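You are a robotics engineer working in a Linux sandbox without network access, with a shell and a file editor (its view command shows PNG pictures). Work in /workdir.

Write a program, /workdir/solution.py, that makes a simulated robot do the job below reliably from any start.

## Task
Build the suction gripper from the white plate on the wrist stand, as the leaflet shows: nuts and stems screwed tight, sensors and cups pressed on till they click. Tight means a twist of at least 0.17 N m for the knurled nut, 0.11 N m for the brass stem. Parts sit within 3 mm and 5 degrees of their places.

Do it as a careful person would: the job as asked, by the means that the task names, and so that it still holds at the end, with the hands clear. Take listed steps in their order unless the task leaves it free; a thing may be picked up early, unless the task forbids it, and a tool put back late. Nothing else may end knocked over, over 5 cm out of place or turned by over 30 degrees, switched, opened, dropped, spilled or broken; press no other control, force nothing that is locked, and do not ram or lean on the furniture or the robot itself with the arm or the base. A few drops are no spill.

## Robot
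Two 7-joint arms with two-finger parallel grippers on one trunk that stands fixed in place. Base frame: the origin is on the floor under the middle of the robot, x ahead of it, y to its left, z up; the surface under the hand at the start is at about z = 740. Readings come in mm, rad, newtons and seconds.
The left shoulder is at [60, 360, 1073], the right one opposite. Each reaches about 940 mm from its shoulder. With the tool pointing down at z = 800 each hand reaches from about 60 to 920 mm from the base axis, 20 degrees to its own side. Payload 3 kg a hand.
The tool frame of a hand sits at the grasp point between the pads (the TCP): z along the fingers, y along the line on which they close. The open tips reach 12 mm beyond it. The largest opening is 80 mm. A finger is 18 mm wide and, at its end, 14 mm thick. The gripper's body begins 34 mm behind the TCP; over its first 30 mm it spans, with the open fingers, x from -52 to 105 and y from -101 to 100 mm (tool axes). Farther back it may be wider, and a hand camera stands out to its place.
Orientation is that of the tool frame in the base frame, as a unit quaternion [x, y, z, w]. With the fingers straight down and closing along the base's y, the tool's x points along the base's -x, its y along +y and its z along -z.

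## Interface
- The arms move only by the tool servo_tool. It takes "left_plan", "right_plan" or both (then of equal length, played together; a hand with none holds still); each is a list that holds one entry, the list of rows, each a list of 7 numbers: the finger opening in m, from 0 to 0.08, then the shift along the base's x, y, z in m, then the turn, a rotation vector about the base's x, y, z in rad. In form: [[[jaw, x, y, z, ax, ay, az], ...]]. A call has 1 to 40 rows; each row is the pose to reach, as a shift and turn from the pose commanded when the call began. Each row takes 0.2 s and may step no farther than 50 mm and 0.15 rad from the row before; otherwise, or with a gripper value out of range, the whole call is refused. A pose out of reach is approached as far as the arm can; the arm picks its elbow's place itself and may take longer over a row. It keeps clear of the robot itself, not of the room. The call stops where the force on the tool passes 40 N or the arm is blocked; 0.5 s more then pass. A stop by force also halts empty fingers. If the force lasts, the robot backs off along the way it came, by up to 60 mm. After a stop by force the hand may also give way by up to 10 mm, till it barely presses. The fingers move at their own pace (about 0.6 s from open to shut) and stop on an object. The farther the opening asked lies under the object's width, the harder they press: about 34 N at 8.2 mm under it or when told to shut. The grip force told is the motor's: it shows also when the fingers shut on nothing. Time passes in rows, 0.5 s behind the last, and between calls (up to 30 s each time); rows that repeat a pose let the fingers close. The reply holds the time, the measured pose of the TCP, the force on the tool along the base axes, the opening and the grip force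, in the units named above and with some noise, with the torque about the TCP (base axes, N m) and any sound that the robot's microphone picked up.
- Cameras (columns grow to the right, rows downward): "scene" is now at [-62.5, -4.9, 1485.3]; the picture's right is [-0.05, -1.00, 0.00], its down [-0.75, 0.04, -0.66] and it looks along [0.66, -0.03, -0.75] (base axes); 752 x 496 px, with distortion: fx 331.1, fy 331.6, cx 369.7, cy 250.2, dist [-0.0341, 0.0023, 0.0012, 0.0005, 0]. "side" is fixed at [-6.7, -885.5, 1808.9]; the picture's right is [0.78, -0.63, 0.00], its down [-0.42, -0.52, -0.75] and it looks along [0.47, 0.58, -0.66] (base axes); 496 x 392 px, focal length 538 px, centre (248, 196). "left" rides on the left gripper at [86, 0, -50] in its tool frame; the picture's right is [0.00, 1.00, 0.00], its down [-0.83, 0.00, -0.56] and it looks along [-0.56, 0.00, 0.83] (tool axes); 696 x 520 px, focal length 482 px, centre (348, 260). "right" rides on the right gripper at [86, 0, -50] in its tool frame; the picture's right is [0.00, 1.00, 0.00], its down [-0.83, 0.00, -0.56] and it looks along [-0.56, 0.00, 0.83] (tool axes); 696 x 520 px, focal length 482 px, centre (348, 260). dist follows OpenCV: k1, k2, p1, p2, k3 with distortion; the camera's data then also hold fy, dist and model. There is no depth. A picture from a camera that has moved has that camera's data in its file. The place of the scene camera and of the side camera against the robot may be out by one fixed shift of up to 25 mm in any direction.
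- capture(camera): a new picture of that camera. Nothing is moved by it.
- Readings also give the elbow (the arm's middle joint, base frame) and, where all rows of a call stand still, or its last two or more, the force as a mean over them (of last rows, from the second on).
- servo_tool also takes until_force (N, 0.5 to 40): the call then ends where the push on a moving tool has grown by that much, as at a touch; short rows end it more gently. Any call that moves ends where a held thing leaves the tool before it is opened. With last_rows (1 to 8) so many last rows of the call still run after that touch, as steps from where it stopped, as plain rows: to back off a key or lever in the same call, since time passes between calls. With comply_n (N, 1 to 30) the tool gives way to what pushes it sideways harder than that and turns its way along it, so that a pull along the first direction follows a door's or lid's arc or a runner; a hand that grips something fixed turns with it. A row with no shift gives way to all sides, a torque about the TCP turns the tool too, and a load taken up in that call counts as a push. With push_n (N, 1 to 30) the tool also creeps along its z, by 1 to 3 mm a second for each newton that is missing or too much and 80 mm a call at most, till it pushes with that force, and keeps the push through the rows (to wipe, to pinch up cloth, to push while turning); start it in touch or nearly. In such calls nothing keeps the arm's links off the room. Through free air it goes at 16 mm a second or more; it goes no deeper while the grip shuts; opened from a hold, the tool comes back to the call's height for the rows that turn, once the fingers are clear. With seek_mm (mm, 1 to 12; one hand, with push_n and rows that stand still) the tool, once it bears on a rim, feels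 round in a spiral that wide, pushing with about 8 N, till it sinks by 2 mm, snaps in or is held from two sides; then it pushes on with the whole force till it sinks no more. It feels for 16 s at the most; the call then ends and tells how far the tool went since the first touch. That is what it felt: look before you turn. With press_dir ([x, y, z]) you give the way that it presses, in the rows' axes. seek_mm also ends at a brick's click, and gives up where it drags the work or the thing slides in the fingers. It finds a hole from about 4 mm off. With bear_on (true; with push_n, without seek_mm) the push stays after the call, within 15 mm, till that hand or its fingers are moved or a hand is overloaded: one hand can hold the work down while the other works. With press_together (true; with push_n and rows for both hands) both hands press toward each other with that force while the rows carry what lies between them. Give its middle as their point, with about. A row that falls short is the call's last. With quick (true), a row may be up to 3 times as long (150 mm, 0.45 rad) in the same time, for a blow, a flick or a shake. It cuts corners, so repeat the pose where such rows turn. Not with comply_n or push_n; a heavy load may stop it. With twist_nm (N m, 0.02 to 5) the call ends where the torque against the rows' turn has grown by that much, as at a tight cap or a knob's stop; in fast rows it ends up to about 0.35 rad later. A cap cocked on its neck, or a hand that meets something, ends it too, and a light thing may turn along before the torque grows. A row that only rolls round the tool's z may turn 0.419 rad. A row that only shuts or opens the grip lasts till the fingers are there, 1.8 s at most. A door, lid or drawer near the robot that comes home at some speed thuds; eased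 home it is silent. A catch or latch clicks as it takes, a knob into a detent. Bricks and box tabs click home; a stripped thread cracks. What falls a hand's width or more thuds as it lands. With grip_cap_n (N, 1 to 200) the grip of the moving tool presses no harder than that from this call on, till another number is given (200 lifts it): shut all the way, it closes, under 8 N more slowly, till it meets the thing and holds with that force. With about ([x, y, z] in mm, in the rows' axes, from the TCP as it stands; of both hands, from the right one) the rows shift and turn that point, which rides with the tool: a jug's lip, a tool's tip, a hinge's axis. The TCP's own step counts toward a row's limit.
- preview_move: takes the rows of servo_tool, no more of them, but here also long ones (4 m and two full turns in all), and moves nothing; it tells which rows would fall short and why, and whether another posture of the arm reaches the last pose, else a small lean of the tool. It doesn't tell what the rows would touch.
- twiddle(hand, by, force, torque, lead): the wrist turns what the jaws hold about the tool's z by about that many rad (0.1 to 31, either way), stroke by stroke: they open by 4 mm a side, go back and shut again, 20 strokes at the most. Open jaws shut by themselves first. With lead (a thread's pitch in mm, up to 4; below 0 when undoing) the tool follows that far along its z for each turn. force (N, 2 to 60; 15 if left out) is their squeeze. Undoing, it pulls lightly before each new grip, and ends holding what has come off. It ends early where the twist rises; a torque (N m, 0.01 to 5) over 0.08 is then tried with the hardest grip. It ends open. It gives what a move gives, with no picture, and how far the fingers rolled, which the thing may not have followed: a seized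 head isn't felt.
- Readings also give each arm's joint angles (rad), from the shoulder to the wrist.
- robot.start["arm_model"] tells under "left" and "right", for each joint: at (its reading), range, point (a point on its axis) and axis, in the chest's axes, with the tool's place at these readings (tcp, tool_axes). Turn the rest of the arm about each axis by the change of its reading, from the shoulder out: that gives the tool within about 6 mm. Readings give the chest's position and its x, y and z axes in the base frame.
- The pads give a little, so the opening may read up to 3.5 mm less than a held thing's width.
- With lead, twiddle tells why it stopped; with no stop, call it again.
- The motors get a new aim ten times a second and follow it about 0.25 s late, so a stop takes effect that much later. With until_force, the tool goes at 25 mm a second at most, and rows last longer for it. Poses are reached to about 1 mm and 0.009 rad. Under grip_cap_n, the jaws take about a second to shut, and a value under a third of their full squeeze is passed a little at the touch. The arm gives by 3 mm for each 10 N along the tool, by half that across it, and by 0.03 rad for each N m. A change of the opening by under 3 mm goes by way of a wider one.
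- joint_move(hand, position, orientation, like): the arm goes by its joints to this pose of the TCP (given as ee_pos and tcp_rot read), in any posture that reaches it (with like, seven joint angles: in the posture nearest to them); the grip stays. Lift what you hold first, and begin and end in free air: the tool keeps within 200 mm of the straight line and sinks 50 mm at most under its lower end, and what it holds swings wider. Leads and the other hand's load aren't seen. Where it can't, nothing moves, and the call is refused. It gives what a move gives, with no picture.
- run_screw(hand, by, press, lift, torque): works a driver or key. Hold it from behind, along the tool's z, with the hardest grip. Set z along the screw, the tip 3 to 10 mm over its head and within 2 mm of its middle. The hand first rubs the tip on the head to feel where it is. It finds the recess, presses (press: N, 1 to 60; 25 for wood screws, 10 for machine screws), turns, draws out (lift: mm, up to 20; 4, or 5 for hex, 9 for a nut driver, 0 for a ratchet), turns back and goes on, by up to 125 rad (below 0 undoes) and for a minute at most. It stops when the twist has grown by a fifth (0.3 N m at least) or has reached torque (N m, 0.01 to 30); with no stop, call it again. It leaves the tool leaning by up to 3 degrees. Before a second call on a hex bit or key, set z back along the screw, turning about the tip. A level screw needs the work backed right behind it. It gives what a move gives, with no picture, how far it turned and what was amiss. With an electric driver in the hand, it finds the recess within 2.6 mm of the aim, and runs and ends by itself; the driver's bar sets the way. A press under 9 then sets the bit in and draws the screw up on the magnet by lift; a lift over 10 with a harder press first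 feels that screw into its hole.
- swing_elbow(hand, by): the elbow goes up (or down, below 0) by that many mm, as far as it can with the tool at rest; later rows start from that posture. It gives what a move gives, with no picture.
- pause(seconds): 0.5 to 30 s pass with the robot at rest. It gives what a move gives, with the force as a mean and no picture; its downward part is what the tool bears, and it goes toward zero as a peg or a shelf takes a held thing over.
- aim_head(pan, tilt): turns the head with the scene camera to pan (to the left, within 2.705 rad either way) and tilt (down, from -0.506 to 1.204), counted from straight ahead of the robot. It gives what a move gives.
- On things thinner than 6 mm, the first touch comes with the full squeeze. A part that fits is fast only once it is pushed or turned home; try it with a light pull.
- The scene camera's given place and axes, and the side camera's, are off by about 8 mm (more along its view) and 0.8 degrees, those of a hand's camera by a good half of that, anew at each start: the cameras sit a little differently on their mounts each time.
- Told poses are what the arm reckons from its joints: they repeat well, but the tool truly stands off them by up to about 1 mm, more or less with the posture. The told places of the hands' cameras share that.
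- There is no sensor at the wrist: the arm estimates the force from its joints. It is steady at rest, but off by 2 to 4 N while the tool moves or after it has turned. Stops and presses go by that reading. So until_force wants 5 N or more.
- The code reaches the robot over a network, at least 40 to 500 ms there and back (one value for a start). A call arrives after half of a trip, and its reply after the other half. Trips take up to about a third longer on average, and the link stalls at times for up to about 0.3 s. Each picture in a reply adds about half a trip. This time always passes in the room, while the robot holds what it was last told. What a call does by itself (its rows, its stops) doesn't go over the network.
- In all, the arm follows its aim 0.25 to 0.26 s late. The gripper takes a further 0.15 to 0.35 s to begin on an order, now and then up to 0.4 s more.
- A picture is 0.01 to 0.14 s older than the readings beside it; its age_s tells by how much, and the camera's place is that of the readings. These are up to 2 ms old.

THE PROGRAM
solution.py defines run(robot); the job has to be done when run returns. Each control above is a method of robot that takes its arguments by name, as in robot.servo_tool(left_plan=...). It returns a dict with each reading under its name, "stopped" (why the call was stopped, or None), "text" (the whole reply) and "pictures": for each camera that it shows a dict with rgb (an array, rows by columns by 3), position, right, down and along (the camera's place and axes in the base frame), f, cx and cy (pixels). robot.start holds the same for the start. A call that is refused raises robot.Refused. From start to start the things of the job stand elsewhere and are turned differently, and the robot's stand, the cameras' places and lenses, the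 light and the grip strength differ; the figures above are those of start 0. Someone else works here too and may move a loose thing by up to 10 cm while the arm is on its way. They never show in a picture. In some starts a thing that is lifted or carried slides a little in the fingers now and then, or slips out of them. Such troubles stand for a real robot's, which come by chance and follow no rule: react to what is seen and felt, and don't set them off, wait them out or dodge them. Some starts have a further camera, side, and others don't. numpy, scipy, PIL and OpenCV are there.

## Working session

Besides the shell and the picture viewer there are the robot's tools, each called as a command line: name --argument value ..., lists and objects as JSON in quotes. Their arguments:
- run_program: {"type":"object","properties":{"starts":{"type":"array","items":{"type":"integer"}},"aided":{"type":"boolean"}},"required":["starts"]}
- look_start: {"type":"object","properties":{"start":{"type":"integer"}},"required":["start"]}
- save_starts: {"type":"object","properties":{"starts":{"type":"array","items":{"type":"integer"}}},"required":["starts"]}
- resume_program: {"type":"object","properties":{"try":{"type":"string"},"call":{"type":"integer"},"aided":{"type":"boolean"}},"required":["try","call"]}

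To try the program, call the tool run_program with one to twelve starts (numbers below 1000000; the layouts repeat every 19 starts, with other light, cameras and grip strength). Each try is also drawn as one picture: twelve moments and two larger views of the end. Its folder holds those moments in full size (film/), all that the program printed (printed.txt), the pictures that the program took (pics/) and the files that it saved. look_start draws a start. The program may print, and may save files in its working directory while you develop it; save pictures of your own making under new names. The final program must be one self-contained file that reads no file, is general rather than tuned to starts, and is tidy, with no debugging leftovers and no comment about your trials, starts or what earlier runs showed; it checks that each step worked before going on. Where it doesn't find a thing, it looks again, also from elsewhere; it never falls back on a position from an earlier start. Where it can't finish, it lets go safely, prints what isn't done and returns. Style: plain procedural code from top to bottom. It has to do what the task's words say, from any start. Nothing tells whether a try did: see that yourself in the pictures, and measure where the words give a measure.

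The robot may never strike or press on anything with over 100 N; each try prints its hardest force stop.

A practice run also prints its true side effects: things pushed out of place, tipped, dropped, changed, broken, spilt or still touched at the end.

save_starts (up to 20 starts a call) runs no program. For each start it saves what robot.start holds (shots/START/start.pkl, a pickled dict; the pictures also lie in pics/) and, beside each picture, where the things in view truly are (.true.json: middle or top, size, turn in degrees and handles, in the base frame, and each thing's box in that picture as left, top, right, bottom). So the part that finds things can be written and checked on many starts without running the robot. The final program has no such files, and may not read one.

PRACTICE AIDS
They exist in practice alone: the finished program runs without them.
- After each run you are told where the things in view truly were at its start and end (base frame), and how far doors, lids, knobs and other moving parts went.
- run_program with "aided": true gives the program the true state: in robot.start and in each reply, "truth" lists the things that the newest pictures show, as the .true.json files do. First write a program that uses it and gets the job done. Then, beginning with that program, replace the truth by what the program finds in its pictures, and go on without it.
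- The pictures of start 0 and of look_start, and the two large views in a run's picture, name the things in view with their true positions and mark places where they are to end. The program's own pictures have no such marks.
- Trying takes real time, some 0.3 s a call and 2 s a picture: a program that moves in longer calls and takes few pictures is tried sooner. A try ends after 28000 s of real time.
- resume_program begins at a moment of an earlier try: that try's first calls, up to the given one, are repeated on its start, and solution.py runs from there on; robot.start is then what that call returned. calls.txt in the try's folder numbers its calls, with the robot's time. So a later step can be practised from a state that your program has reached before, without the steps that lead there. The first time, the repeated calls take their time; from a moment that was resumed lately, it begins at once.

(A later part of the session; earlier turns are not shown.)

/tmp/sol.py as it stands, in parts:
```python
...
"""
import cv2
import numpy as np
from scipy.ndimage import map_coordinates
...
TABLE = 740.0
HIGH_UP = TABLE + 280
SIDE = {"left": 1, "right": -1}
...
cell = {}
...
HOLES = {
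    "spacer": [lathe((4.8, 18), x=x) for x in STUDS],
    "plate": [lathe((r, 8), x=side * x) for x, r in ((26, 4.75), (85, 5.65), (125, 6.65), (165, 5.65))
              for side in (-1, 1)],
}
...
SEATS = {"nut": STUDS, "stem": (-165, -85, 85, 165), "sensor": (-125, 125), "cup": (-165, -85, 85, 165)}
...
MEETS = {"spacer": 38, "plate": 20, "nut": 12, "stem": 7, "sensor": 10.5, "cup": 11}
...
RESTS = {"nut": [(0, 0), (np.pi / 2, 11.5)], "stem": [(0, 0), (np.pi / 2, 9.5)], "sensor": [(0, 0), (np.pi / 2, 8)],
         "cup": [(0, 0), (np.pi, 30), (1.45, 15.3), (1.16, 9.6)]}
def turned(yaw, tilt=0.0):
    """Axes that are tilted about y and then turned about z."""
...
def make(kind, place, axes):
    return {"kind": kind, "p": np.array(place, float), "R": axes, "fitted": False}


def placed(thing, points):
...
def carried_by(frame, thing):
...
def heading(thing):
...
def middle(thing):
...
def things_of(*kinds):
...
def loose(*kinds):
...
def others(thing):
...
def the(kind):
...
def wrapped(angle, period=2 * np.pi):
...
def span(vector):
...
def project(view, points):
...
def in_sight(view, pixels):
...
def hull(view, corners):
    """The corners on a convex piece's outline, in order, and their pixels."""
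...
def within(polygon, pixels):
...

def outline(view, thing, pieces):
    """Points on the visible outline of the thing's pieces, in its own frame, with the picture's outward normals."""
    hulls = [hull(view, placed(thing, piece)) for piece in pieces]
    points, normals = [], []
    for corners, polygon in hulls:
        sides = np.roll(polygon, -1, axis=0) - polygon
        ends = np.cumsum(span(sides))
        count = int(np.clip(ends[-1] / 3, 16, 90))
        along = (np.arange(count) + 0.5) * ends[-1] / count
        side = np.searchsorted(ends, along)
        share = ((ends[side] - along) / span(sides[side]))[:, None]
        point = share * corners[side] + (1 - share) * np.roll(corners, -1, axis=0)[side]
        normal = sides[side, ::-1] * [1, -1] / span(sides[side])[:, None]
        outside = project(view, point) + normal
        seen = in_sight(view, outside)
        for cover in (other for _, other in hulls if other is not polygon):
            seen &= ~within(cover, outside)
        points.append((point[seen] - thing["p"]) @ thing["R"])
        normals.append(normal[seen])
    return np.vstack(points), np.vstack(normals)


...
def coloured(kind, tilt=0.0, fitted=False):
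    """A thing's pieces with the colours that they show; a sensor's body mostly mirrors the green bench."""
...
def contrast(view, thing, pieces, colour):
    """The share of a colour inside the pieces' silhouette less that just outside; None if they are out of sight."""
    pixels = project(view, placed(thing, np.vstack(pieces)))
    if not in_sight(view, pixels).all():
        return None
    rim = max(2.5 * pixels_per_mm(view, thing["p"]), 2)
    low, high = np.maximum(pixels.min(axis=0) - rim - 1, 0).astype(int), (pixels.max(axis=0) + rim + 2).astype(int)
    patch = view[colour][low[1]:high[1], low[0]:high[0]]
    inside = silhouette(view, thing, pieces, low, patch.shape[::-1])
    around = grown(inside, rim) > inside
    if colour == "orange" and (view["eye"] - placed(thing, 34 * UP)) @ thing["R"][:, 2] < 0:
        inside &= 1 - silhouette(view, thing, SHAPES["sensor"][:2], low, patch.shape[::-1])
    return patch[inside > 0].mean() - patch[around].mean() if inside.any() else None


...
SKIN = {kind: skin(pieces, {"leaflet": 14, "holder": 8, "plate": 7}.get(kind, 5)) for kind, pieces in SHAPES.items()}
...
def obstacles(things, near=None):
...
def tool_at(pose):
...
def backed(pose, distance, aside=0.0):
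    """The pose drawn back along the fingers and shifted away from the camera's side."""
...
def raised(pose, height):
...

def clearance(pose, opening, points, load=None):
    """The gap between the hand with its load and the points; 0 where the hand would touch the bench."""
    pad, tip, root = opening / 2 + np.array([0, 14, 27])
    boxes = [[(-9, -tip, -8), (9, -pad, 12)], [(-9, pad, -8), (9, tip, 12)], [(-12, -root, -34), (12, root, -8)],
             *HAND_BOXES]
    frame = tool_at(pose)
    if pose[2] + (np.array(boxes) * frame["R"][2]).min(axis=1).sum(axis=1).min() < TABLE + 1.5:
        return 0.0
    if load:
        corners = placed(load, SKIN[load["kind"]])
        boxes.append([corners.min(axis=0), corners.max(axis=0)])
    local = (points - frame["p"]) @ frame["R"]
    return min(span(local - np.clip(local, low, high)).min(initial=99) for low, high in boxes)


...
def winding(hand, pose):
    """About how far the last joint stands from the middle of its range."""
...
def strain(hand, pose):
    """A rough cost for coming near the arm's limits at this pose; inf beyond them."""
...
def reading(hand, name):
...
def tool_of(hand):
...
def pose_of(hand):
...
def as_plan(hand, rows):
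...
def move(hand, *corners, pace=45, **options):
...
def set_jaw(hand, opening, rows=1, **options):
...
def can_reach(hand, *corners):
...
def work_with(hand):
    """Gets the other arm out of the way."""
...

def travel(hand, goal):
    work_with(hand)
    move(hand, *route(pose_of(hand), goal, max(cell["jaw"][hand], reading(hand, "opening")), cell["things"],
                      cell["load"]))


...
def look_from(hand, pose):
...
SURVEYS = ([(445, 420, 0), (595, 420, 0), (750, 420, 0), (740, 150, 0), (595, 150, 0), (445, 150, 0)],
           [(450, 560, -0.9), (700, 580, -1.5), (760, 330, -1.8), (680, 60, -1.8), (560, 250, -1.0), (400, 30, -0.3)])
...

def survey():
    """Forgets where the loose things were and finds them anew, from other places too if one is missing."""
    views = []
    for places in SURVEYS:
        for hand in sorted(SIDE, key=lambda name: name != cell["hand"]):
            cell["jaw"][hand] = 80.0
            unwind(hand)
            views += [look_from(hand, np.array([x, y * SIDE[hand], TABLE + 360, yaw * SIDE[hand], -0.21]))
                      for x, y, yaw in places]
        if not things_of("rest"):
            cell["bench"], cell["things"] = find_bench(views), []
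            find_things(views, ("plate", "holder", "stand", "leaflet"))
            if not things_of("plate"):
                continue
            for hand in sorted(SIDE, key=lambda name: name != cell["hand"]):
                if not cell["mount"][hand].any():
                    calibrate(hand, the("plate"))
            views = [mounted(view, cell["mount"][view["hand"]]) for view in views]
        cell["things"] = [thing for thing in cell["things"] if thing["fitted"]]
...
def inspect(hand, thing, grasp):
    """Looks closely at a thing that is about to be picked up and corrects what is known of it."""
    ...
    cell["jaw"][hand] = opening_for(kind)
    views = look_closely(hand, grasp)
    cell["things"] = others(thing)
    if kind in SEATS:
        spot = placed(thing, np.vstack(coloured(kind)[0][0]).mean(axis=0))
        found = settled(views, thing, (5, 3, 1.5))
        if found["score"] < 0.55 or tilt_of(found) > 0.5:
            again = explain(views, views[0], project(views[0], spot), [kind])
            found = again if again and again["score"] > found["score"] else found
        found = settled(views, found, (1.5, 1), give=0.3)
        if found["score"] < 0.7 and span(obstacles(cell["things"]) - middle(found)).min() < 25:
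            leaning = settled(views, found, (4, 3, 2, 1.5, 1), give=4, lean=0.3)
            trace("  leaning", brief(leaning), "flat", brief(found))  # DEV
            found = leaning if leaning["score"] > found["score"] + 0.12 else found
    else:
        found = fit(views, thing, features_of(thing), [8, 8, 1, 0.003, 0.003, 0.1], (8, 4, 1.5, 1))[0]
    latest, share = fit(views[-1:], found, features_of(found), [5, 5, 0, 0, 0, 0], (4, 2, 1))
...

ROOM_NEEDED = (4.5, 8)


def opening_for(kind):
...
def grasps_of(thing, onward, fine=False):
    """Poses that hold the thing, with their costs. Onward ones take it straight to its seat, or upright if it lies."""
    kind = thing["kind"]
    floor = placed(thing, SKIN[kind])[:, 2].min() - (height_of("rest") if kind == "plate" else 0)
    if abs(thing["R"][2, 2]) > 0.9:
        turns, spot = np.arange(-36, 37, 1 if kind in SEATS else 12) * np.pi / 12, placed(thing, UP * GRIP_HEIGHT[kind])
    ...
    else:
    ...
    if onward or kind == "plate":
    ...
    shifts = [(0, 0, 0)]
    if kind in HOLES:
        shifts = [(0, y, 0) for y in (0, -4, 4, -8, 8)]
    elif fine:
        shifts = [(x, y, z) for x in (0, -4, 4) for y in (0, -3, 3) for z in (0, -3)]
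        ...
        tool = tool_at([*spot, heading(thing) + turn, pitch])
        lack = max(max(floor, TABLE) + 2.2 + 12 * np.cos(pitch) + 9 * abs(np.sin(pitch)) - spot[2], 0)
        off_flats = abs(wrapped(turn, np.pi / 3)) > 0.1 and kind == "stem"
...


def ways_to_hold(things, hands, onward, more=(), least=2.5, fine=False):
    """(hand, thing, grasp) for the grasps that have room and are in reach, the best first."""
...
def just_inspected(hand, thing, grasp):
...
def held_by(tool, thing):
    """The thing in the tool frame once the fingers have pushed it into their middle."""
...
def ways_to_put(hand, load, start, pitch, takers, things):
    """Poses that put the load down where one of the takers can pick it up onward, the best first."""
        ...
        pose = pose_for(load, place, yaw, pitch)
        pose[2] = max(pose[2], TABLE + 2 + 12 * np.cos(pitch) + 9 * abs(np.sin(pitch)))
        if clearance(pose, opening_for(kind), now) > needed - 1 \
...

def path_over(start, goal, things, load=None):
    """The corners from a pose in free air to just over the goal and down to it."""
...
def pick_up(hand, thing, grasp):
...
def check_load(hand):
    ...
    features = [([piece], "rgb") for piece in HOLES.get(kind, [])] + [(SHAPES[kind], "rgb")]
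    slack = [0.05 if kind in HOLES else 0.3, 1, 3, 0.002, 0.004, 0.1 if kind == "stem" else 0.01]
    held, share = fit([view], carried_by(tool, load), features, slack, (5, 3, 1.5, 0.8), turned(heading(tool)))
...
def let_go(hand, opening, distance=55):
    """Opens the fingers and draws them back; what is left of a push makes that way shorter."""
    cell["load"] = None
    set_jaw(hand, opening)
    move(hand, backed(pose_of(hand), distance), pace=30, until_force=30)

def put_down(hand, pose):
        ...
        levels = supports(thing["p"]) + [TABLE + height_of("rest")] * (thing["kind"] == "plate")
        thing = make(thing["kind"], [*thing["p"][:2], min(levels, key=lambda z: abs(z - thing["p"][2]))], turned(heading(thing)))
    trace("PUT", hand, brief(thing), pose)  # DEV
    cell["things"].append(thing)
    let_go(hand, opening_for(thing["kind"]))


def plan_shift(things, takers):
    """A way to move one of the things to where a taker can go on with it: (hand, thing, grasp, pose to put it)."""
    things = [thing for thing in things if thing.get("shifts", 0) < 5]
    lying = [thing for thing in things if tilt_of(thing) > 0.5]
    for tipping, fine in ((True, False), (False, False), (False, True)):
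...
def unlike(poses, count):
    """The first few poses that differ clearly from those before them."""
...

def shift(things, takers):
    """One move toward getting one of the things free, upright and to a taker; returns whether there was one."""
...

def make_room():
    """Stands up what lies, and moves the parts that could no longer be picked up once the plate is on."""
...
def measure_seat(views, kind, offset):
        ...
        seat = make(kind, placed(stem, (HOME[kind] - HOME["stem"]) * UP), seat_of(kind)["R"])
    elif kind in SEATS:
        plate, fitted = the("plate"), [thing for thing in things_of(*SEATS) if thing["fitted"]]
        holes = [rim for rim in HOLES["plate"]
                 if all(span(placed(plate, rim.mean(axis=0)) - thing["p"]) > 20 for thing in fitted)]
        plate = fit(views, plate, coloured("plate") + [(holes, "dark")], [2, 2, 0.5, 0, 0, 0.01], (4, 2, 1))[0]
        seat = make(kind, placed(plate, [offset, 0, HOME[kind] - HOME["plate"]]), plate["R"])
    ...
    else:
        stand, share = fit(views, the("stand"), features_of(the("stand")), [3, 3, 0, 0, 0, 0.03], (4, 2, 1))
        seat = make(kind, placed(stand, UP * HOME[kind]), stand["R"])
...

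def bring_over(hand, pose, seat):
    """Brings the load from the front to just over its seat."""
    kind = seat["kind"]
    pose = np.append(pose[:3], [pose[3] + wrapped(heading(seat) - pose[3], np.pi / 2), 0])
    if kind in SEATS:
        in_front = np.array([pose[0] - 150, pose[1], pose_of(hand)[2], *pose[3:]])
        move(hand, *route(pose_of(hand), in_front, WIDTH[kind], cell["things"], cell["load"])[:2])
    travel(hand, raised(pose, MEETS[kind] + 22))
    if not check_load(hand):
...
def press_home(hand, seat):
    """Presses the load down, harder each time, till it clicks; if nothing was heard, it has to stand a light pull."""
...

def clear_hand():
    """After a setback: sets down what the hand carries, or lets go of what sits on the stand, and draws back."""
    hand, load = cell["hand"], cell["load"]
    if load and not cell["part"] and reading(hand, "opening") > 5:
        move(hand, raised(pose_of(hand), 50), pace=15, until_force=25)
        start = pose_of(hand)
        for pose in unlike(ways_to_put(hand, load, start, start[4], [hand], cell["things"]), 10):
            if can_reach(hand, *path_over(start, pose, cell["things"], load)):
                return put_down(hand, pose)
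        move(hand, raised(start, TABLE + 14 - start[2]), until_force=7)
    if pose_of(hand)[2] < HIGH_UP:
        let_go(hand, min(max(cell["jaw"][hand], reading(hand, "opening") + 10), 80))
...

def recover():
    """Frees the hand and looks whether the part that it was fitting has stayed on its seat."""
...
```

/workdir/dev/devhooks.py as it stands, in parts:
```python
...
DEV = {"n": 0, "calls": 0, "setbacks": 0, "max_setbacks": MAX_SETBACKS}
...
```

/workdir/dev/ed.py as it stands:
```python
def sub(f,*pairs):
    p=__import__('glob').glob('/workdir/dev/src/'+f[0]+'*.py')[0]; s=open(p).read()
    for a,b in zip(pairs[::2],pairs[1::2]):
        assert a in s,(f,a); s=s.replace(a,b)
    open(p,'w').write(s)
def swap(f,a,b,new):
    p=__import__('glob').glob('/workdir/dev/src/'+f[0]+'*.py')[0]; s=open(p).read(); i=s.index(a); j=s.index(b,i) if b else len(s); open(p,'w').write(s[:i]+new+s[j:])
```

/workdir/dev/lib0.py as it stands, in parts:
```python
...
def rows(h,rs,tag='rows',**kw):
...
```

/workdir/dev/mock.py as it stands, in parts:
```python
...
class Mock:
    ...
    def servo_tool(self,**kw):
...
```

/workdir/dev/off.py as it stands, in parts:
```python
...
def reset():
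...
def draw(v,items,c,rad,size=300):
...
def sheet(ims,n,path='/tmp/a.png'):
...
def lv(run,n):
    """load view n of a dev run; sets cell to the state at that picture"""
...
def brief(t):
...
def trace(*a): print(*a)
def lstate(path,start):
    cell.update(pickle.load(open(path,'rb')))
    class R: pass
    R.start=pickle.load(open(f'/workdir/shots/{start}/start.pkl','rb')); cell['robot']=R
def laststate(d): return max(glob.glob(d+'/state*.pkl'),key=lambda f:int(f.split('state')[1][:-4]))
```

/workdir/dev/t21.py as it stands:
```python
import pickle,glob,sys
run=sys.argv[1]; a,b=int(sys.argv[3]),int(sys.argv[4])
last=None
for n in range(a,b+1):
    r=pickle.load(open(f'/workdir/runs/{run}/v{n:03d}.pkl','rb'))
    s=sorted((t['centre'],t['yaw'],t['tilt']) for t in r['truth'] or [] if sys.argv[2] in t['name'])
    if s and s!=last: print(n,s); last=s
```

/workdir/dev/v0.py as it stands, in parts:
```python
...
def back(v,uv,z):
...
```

```bash
cd /workdir/dev; cat > /tmp/e.py <<'E'
from ed import *
sub('4', '''def clearance(pose, opening, points, load=None):''', '''def lowest(pitch, floor=TABLE):
    """The least height of the tool with the fingertips over the floor and the block on its back over the bench."""
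    return 2.2 + max(floor + 12 * np.cos(pitch) + 9 * abs(np.sin(pitch)), TABLE - 52 * np.sin(pitch) - 35 * np.cos(pitch))


def clearance(pose, opening, points, load=None):''')
sub('6', '''max(max(floor, TABLE) + 2.2 + 12 * np.cos(pitch) + 9 * abs(np.sin(pitch)) - spot[2], 0)''', '''max(lowest(pitch, max(floor, TABLE)) - spot[2], 0)''',
 '''max(pose[2], TABLE + 2 + 12 * np.cos(pitch) + 9 * abs(np.sin(pitch)))''', '''max(pose[2], lowest(pitch))''',
 '''    slack = [0.05 if kind in HOLES else 0.3, 1, 3, 0.002, 0.004, 0.1 if kind == "stem" else 0.01]''',
 '''    slack = [0.05, 1, 3, 0.002, 0.004, 0] if kind in HOLES else [0.3, 1, 3, 0.002, 0.004, 0.1 if kind == "stem" else 0.01]''',
 '''def shift(things, takers):''', '''def pinches(thing):
    """Low, slanting poses that catch at least the near edge of a part, each after the share of it that it catches."""
    body, points = placed(thing, SKIN[thing["kind"]]), obstacles(others(thing), thing["p"])
    for yaw in heading(the("stand")) + np.arange(-36, 37) * np.pi / 12:
        for pitch in np.linspace(-0.6, -1.23, 10):
            poses = (np.array([*(middle(thing) + short * turned(yaw)[:, 0])[:2], lowest(pitch, body[:, 2].min()), yaw, pitch])
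                     for short in range(0, 36, 2))
            pose = next((pose for pose in poses if min(strain(hand, pose) for hand in SIDE) < np.inf
                         and clearance(pose, 64, points) > 1), None)
            if pose is not None:
                local = (body - pose[:3]) @ tool_at(pose)["R"]
                yield np.mean((abs(local[:, 0]) < 9) & (local[:, 2] < 12)), pose


def shift(things, takers):''')
sub('7', '''    if kind in HOLES:
        pose[3] += wrapped(heading(seat) - heading(carried_by(tool_at(pose), cell["load"])), np.pi)
''', '', '[3, 3, 0, 0, 0, 0.03], (4, 2, 1))', '[3, 3, 0, 0, 0, 0.002], (4, 2, 1))')
E
PYTHONPATH=. python /tmp/e.py; cat > t24.py <<'E'
exec(open('off.py').read())
import re
print(tool_at([0,0,0,0,-1.0])['R'])
run='016_start23'
tr=open(f'/workdir/runs/{run}/trace.txt').read()
steps={(k,int(o)):int(n) for n,k,o in re.findall(r"\[(\d+) .*STEP \('(\w+)', (-?\d+)\)",tr)[::-1]}
for step in [('nut',26),('stem',-85),('stem',165),('sensor',-125),('sensor',125),('cup',-165),('cup',85)]:
    reset(); lstate(f'/workdir/runs/{run}/state{steps[step]}.pkl',4)
    base=[t for t in cell['things'] if t['fitted'] or t['kind'] not in SEATS]; kind=step[0]
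    for tilt,foot in RESTS[kind][:3]:
      for yaw in (0,1.57) if np.sin(tilt)>.1 else (0,):
        row=[]
        for dx in (-60,-45,-30,-20,-10,0,10,30,50,70):
            t=make(kind,[0,0,TABLE+foot],turned(yaw,tilt)); t['p'][:2]=np.array([661+dx,step[1]*(2.3 if kind=='nut' else 1)])-middle(t)[:2]
            if kind=='nut' and abs(dx)<50: t['p'][2]+=10
            cell['things']=base+[t]
            if ways_to_hold([t],SIDE,False,least=2,fine=False): row.append(' ok '); continue
            b=max(pinches(t),key=lambda p:p[0],default=(0,None))
            row.append(f'{b[0]:.2f}' if b[0] else ' -- ')
        print(step,round(tilt,1),yaw,*row,flush=True)
E
time python t24.py
```

```text
[[-0.54 -0.   -0.84]
 [-0.    1.   -0.  ]
 [ 0.84  0.   -0.54]]
('nut', 26) 0 0  ok   ok  0.34 0.18  --   --   --   --   --   -- 
('nut', 26) 1.6 0  ok   ok  0.50 0.16  --   --   --   --   --   -- 
('nut', 26) 1.6 1.57 0.52 0.59 0.45 0.26  --   --   --   --   --   -- 
('stem', -85) 0 0  ok  0.48 0.42 0.27 0.04  --   --   --   --   -- 
('stem', -85) 1.6 0  ok  0.31 0.19 0.14  --   --   --   --   --   -- 
('stem', -85) 1.6 1.57 0.44 0.37 0.25 0.07  --   --   --   --   --   -- 
('stem', 165) 0 0  ok   ok   ok   ok   ok  0.38 0.26 0.45  ok  0.33
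('stem', 165) 1.6 0  ok   ok   ok   ok   ok   ok  0.25 0.36  ok  0.37
('stem', 165) 1.6 1.57 0.44 0.44 0.44 0.44 0.44 0.40 0.23 0.33 0.30  ok 
('sensor', -125) 0 0  ok   ok   ok   ok  0.45 0.33 0.14  --   ok   ok 
('sensor', -125) 1.6 0  ok   ok   ok   ok  0.24 0.20 0.05  ok   --   -- 
('sensor', -125) 1.6 1.57 0.51 0.50 0.49 0.49 0.47 0.05  --   --   --   -- 
('sensor', 125) 0 0  ok   ok   ok   ok  0.45 0.41 0.19  --   ok   ok 
Still running in the background as job /tmp/bash_jobs.1000/bd74565375d2 (pid 5672).
```

```bash
sleep 200; cat /tmp/bash_jobs.1000/bd74565375d2/stdout | tail -n 12; kill -- -$(cat /tmp/bash_jobs.1000/bd74565375d2/pid); cd /workdir/dev; cat > t25.py <<'E'
exec(open('off.py').read())
reset(); lstate(laststate('/workdir/runs/016_start23'),4)
t=loose('cup')[0]; print(brief(t))
pts=obstacles(others(t),t['p']); print(len(pts))
t0=time.time()
for i in range(100): clearance(np.array([640,-163,775,3.14,-1.1]),64,pts)
print(time.time()-t0)
t0=time.time(); b=sorted(pinches(t),key=lambda p:-p[0]); print(time.time()-t0)
for s,p in b[:8]: print(round(s,2),p,[strain(h,p) for h in SIDE])
E
python t25.py
```

```text
('stem', 165) 0 0  ok   ok   ok   ok   ok  0.38 0.26 0.45  ok  0.33
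('stem', 165) 1.6 0  ok   ok   ok   ok   ok   ok  0.25 0.36  ok  0.37
('stem', 165) 1.6 1.57 0.44 0.44 0.44 0.44 0.44 0.40 0.23 0.33 0.30  ok 
('sensor', -125) 0 0  ok   ok   ok   ok  0.45 0.33 0.14  --   ok   ok 
('sensor', -125) 1.6 0  ok   ok   ok   ok  0.24 0.20 0.05  ok   --   -- 
('sensor', -125) 1.6 1.57 0.51 0.50 0.49 0.49 0.47 0.05  --   --   --   -- 
('sensor', 125) 0 0  ok   ok   ok   ok  0.45 0.41 0.19  --   ok   ok 
('sensor', 125) 1.6 0  ok   ok   ok   ok  0.24 0.23 0.12  ok   --   -- 
('sensor', 125) 1.6 1.57 0.51 0.51 0.51 0.50 0.48 0.14  --   --   --   -- 
('cup', -165) 0 0  ok   ok   ok  0.47 0.40 0.36 0.37 0.50 0.51 0.50
('cup', -165) 3.1 0  ok   ok   ok   ok  0.22 0.17 0.17  ok   ok  0.36
('cup', -165) 1.4 0 0.42 0.42 0.37 0.37 0.30 0.27 0.27 0.42 0.48 0.41
cup(659.4,-163.7,770.0 y-0.0 t180 s0.43)
6285
0.1671154499053955
6.748075723648071
0.06 [ 645.45 -163.6   775.9    -3.15   -1.16] [np.float64(4.879882679892009), inf]
0.05 [ 659.33 -179.71  775.9    -1.58   -1.16] [inf, np.float64(6.756658110305212)]
0.04 [ 643.96 -167.73  775.9    -2.89   -1.16] [np.float64(5.396825021349418), inf]
0.04 [ 667.34 -177.62  775.9    -1.05   -1.16] [inf, np.float64(3.4779246064757823)]
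0.04 [ 663.47 -179.19  775.9    -1.32   -1.16] [inf, np.float64(3.945181820228836)]
0.03 [ 645.53 -171.6   775.9    -2.63   -1.16] [np.float64(10.338401363960479), inf]
0.03 [ 659.37 -173.71  779.51   -1.58   -1.23] [inf, np.float64(6.987706132919658)]
0.03 [ 661.96 -173.39  779.51   -1.32   -1.23] [inf, np.float64(4.021290615039547)]
```

```bash
cd /workdir/dev; python t21.py 016_start23 cup 116 130 | cut -c1-250; grep -n "SURVEY" ../runs/016_start23/trace.txt | cut -c1-40 | head -5; cat > t26.py <<'E'
exec(open('off.py').read())
reset(); ims=[]
for n in range(116,130):
    v=lv('016_start23',n); c=np.array([653,-163,756.])
    if in_sight(v,project(v,c)): ims.append(draw(v,[],c,70,260)); print(n,v['eye'])
sheet(ims,4)
E
python t26.py
```

```text
116 [([436.0, -17.0, 755.0], -9.0, 0), ([639.0, -296.0, 755.0], -75.0, 0), ([653.0, -163.0, 756.0], -47.0, 66), ([734.0, -338.0, 755.0], -126.0, 0)]
26:[43 85s p20] SURVEY plate(514.0,-77.7
756:[719 1373s p129] SURVEY stand(662.0,
875:[835 1627s p164] SURVEY stand(662.0,
902:[868 1712s p178] SURVEY stand(662.0,
929:[901 1798s p192] SURVEY stand(662.0,
116 [ 659.1  -206.76 1011.79]
117 [ 659.4  -247.25  951.97]
118 [ 371.67 -419.36 1161.12]
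119 [ 522.27 -419.39 1161.52]
120 [ 676.64 -419.69 1161.02]
121 [ 666.56 -149.73 1160.63]
122 [ 522.16 -150.03 1161.13]
123 [ 372.26 -149.49 1161.23]
129 [ 367.42  149.31 1170.53]
```

View /tmp/a.png

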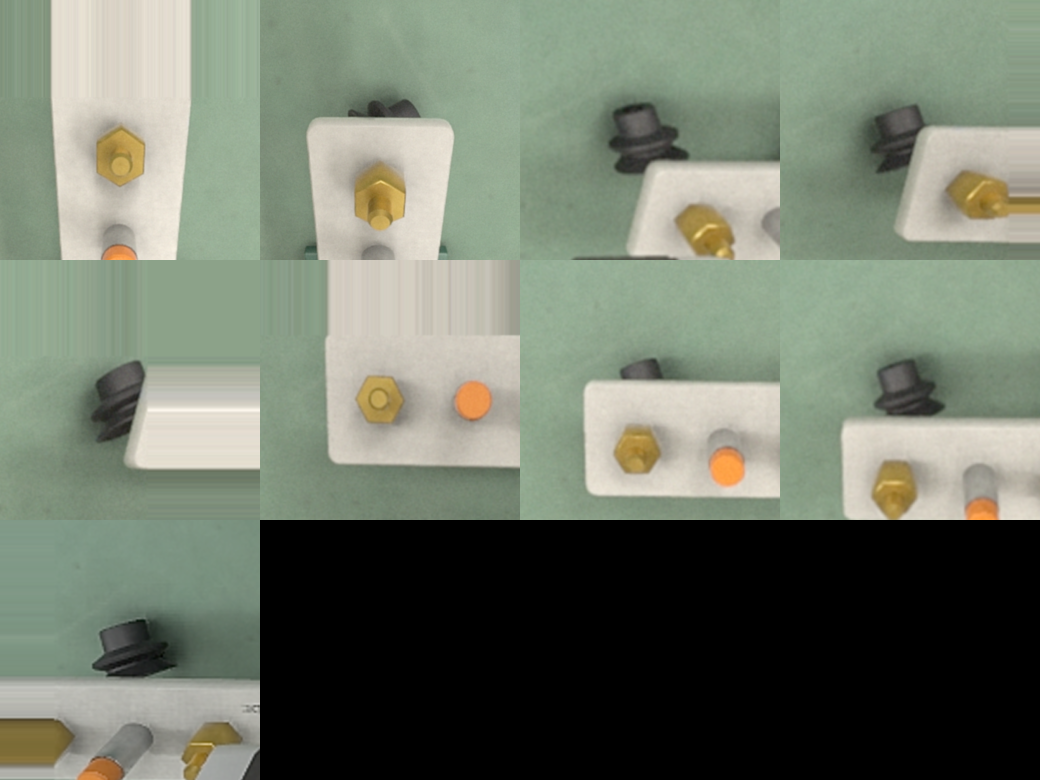

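```bash
cd /workdir/dev; cat > /tmp/e.py <<'E'
from ed import *
sub('1','import cv2\n','from itertools import product, takewhile\n\nimport cv2\n')
sub('2','''def outline(view, thing, pieces):''','''def exposed(view, thing, pixels):
    """Which of a thing's pixels are in sight and not behind the plate or the stand's flange."""
    seen = in_sight(view, pixels)
    for other in things_of("plate", "stand"):
        roof = placed(other, coloured(other["kind"])[0][0][0])
        if thing["kind"] in SEATS and middle(thing)[2] < roof[:, 2].min():
            seen &= ~within(hull(view, roof)[1], pixels)
    return seen


def outline(view, thing, pieces):''',
'seen = in_sight(view, outside)','seen = exposed(view, thing, outside)',
'''    if not in_sight(view, pixels).all():
        return None''','''    if not in_sight(view, pixels).all() or exposed(view, thing, pixels).mean() < 0.85:
        return None''')
swap('6','def pinches(thing):','def shift(things, takers):','''def pinches(thing):
    """(cost, hand, grasp) for the low, slanting grasps that catch at least the near edge of a part."""
    body, points = placed(thing, SKIN[thing["kind"]]), obstacles(others(thing), thing["p"])
    for yaw, pitch in product(heading(the("stand")) + np.arange(24) * np.pi / 12, np.linspace(-0.6, -1.23, 10)):
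        height = lowest(pitch, max(body[:, 2].min(), TABLE))
        nearing = (np.array([*(middle(thing) + short * turned(yaw)[:, 0])[:2], height, yaw, pitch])
                   for short in range(30, -1, -2))
        for grasp in list(takewhile(lambda pose: clearance(pose, PINCH_OPENING, points) > 1, nearing))[-1:]:
            local = (body - grasp[:3]) @ tool_at(grasp)["R"]
            caught = np.mean((abs(local[:, 0]) < 9) & (local[:, 2] < 12))
            for hand in SIDE if caught > 0.02 else []:
                unwound = grasp + [0, 0, 0, wrapped(winding(hand, grasp)) - winding(hand, grasp), 0]
                if strain(hand, unwound) < np.inf:
                    yield strain(hand, unwound) - 150 * min(caught, 0.3), hand, unwound


def draw_out(thing):
    """Draws a part that no proper grasp reaches into the open; returns whether there was a way."""
    for _, hand, grasp in sorted(pinches(thing), key=lambda way: way[0])[:25]:
        work_with(hand)
        if can_reach(hand, *path_over(pose_of(hand), grasp, cell["things"])):
            trace("DRAW OUT", hand, brief(thing), grasp, _)  # DEV
            cell["jaw"][hand] = PINCH_OPENING
            travel(hand, backed(grasp, 60))
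            move(hand, grasp, pace=10, until_force=12)
            set_jaw(hand, 0, grip_cap_n=15)
            cell["things"], cell["load"] = others(thing), held_by(tool_of(hand), thing)
            move(hand, backed(grasp, 100), pace=12)
            set_down(hand)
            return True
    return False


''')
swap('6','def shift(things, takers):','def make_room():','''def shift(things, takers):
    """One move toward getting one of the things free, upright and to a taker; returns whether there was one."""
    near = [other for other in loose(*SEATS) if other["moves"] < 2
            and 0 < min(span(other["p"] - thing["p"]) for thing in things) < 130]
    things = [thing for thing in things if thing["moves"] < 6]
    plan = plan_shift(things, takers) or plan_shift(near, SIDE)
    trace("PLAN", plan and (plan[0], brief(plan[1]), plan[2], plan[3]))  # DEV
    if not plan:
        return any(draw_out(thing) for thing in things if thing["kind"] != "plate"
                   and not ways_to_hold([thing], SIDE, True))
    if just_inspected(*plan[:3]):
        pick_up(*plan[:3])
        put_down(plan[0], plan[3])
    else:
        inspect(*plan[:3])
    return True


''')
sub('1','"R": axes, "fitted": False}','"R": axes, "fitted": False, "moves": 0}')
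sub('6','''    things = [thing for thing in things if thing.get("shifts", 0) < 5]\n''','',
'ROOM_NEEDED = (4.5, 8)\n','ROOM_NEEDED = (4.5, 8)\nPINCH_OPENING = 64.0\n',
'''    set_jaw(hand, opening)
    move(hand, backed''','''    set_jaw(hand, np.clip(reading(hand, "opening") + 8 * (cell["jaw"][hand] == 0), opening, 80))
    move(hand, backed''',
'''        thing = make(thing["kind"], [*thing["p"][:2], min(levels, key=lambda z: abs(z - thing["p"][2]))], turned(heading(thing)))
''','''        level = min(levels, key=lambda z: abs(z - thing["p"][2]))
        thing.update(p=np.append(thing["p"][:2], level), R=turned(heading(thing)))
''','''    cell["things"].append(thing)
    let_go(hand, opening_for(thing["kind"]))
''','''    cell["things"].append(dict(thing, moves=thing["moves"] + 1))
    let_go(hand, opening_for(thing["kind"]))


def set_down(hand):
    """Puts the load on a free place nearby or, failing that, on what is under it."""
    start, load = pose_of(hand), cell["load"]
    for pose in unlike(ways_to_put(hand, load, start, start[4], [hand], cell["things"]), 10):
        if can_reach(hand, *path_over(start, pose, cell["things"], load)):
            return put_down(hand, pose)
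    move(hand, raised(start, lowest(start[4]) - start[2]), until_force=7)
    let_go(hand, opening_for(load["kind"]))
''')
swap('7','def clear_hand():','def recover():','''def clear_hand():
    """After a setback: sets down what the hand carries, or lets go of what sits on the stand, and draws back."""
    hand = cell["hand"]
    if cell["load"] and not cell["part"]:
        move(hand, backed(pose_of(hand), 50), pace=15, until_force=25)
        set_down(hand)
    elif pose_of(hand)[2] < HIGH_UP:
        let_go(hand, cell["jaw"][hand])


''')
sub('5','''            found = again if again and again["score"] > found["score"] else found''','''            found = dict(again, moves=thing["moves"]) if again and again["score"] > found["score"] else found''',
'''                      for x, y, yaw in places]
''','''                      for x, y, yaw in places]
            views += look_under_plate(hand) if places is SURVEYS[0] else []
''','''def survey():''','''def look_under_plate(hand):
    """Low views from the front of this hand's half of the plate, once that is on the stand."""
    places = [placed(plate, [x, 0, 0]) for plate in things_of("plate") for x in (-170, -60, 60, 170)
              if plate["fitted"] and x * plate["R"][1, 0] * SIDE[hand] > 0]
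    return [look_from(hand, np.append(place + [-140, 0, 92], [0, 0.35])) for place in places]


def survey():''')
sub('7','''    travel(hand, raised(pose, MEETS[kind] + 22))''','''    travel(hand, raised(pose, MEETS[kind] + 22), pace=20)''',
'''    elif kind in SEATS:
        press_home(hand, seat)
''','''    elif kind in SEATS:
        press_home(hand, seat)
    else:
        move(hand, squared(pose_of(hand), seat))
''','''    pose = np.append(pose[:3], [pose[3] + wrapped(heading(seat) - pose[3], np.pi / 2), 0])
''','''    pose = squared(pose, seat)
''','''def bring_over(''','''def squared(pose, seat):
    return np.append(pose[:3], [pose[3] + wrapped(heading(seat) - pose[3], np.pi / 2), 0])


def bring_over(''')
sub('4','def travel(hand, goal):','def travel(hand, goal, pace=45):','''                      cell["load"]))''','''                      cell["load"]), pace=pace)''')
E
PYTHONPATH=. python /tmp/e.py; grep -n "shifts\"" src/*.py mock.py
sed -i 's/^def lstate(path,start):/def fixup():\n    for t in cell["things"]: t.setdefault("moves",0)\ndef lstate(path,start):/; s/^    class R: pass/    fixup()\n    class R: pass/' off.py
cat >> devhooks.py <<'E'
# practice drops: the jaws are opened for a moment during a carry
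DROPS = {}
_send = send
def send(hand, rows, **options):
    load = cell["load"]
    if load and not options and len(rows) >= 4 and DEV.get("drops", 0) < 9 and RNG.random() < DROPS.get(load["kind"], 0) * min(len(rows), 12) / 8:
        DEV["drops"] = DEV.get("drops", 0) + 1
        DROPS[load["kind"]] *= 0.7
        k = int(RNG.integers(0, len(rows) - 1)); rows = list(rows[:k + 4])
        plan = as_plan(hand, rows)
        for row in plan[f"{hand}_plan"][0][k:]: row[0] = min(float(reading(hand, "opening")) + 12, 80) / 1000
        cell["reply"] = cell["robot"].servo_tool(**plan)
        cell["aim"][hand] = tool_of(hand)
        trace("PRACTICE DROP", load["kind"], k, len(rows), tool_of(hand)["p"], ">".join(f.name for f in traceback.extract_stack()[-5:-1]))
        return _send(hand, np.zeros((1, 6)))
    return _send(hand, rows, **options)
_dev_start = dev_start
def dev_start(steps):
    global RNG
    RNG = np.random.default_rng(int(cell["robot"].start["pictures"]["scene"]["rgb"].sum()) if cell["robot"].start.get("pictures") else 1)
    steps = _dev_start(steps)
    for t in cell["things"]: t.setdefault("moves", 0)
    return steps
_dev_setback = dev_setback
def dev_setback(setback):
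    DEV["last"] = DEV.get("last", []) + [str(setback)]
    _dev_setback(setback)
    if "slipped" not in str(setback) and DEV["last"][-3:] == [str(setback)] * 3: raise RuntimeError("dev stop")
E
cat > t25.py <<'E'
exec(open('off.py').read())
reset(); lstate(laststate('/workdir/runs/016_start23'),4)
t=loose('cup')[0]
for yaw in (-47,133,43,-137):
    t.update(R=turned(np.radians(yaw),1.16),p=np.array([0,0,TABLE+9.6])); t['p'][:2]=np.array([653.5,-163])-middle(t)[:2]
    t0=time.time(); b=sorted(pinches(t),key=lambda p:p[0]); print(time.time()-t0)
    for s,h,p in b[:3]: print(round(s,2),h,p,strain(h,p))
E
python t25.py; cat allmock.sh; ls ../runs/016_start23/state*
```

```text
0.7498466968536377
-8.68 right [ 656.52 -174.61  779.51   -1.32   -1.23] 4.026931033574012
-8.57 left [ 637.84 -171.88  772.12   -2.63   -1.09] 9.226641317585862
-7.83 right [ 661.4  -176.92  779.51   -1.05   -1.23] 3.612302737504055
0.778369665145874
-8.57 left [ 637.84 -171.88  772.12   -2.63   -1.09] 9.226641317585862
-6.76 left [ 643.06 -168.92  775.9    -2.63   -1.16] 9.76414369293169
-5.02 right [ 653.43 -173.    779.51   -1.58   -1.23] 7.054326858746793
0.7408077716827393
-6.14 right [ 656.52 -174.61  779.51   -1.32   -1.23] 4.026931033574012
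-5.44 right [ 663.37 -180.4   775.9    -1.05   -1.16] 2.8271724959195113
-4.39 right [ 653.43 -173.    779.51   -1.58   -1.23] 7.054326858746793
0.789799690246582
-13.75 left [ 643.06 -168.92  775.9    -2.63   -1.16] 9.76414369293169
-11.11 left [ 637.84 -171.88  772.12   -2.63   -1.09] 9.226641317585862
-7.49 right [ 658.03 -180.42  775.9    -1.32   -1.16] 3.9501461798444524
cd /workdir/dev; rm -f /tmp/m*.out; echo ${@:-$(seq 0 18)} | tr ' ' '\n' | xargs -P2 -I{} sh -c 'timeout 300 python mock.py {} > /tmp/m{}.out 2>&1'; for f in $(ls -v /tmp/m*.out); do tail -4 $f | tr '\n' ' '; echo; done
../runs/016_start23/state1002.pkl
../runs/016_start23/state1036.pkl
../runs/016_start23/state1070.pkl
../runs/016_start23/state1105.pkl
../runs/016_start23/state1139.pkl
../runs/016_start23/state1173.pkl
../runs/016_start23/state1207.pkl
../runs/016_start23/state1241.pkl
../runs/016_start23/state210.pkl
../runs/016_start23/state237.pkl
../runs/016_start23/state308.pkl
../runs/016_start23/state401.pkl
../runs/016_start23/state43.pkl
../runs/016_start23/state457.pkl
../runs/016_start23/state512.pkl
../runs/016_start23/state565.pkl
../runs/016_start23/state616.pkl
../runs/016_start23/state643.pkl
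../runs/016_start23/state670.pkl
../runs/016_start23/state719.pkl
../runs/016_start23/state746.pkl
../runs/016_start23/state772.pkl
../runs/016_start23/state802.pkl
../runs/016_start23/state835.pkl
../runs/016_start23/state868.pkl
../runs/016_start23/state901.pkl
../runs/016_start23/state935.pkl
../runs/016_start23/state968.pkl
```

```bash
cd /workdir/dev; bash allmock.sh 4 12; cat > x_drops.py <<'E'
DROPS.update(spacer=.17, plate=.25, nut=.1, stem=.05, sensor=.12, cup=.08)
E
python build.py dev 22 - x_drops.py
```

```text
The suction gripper is built. time 1139.1999999999987 calls 794 pictures 142 setbacks 0 4 worst gap 3.3 puts 8 cpu 88 
The suction gripper is built. time 1105.3999999999983 calls 771 pictures 139 setbacks 0 12 worst gap 3.2 puts 7 cpu 109 
1585 lines
```

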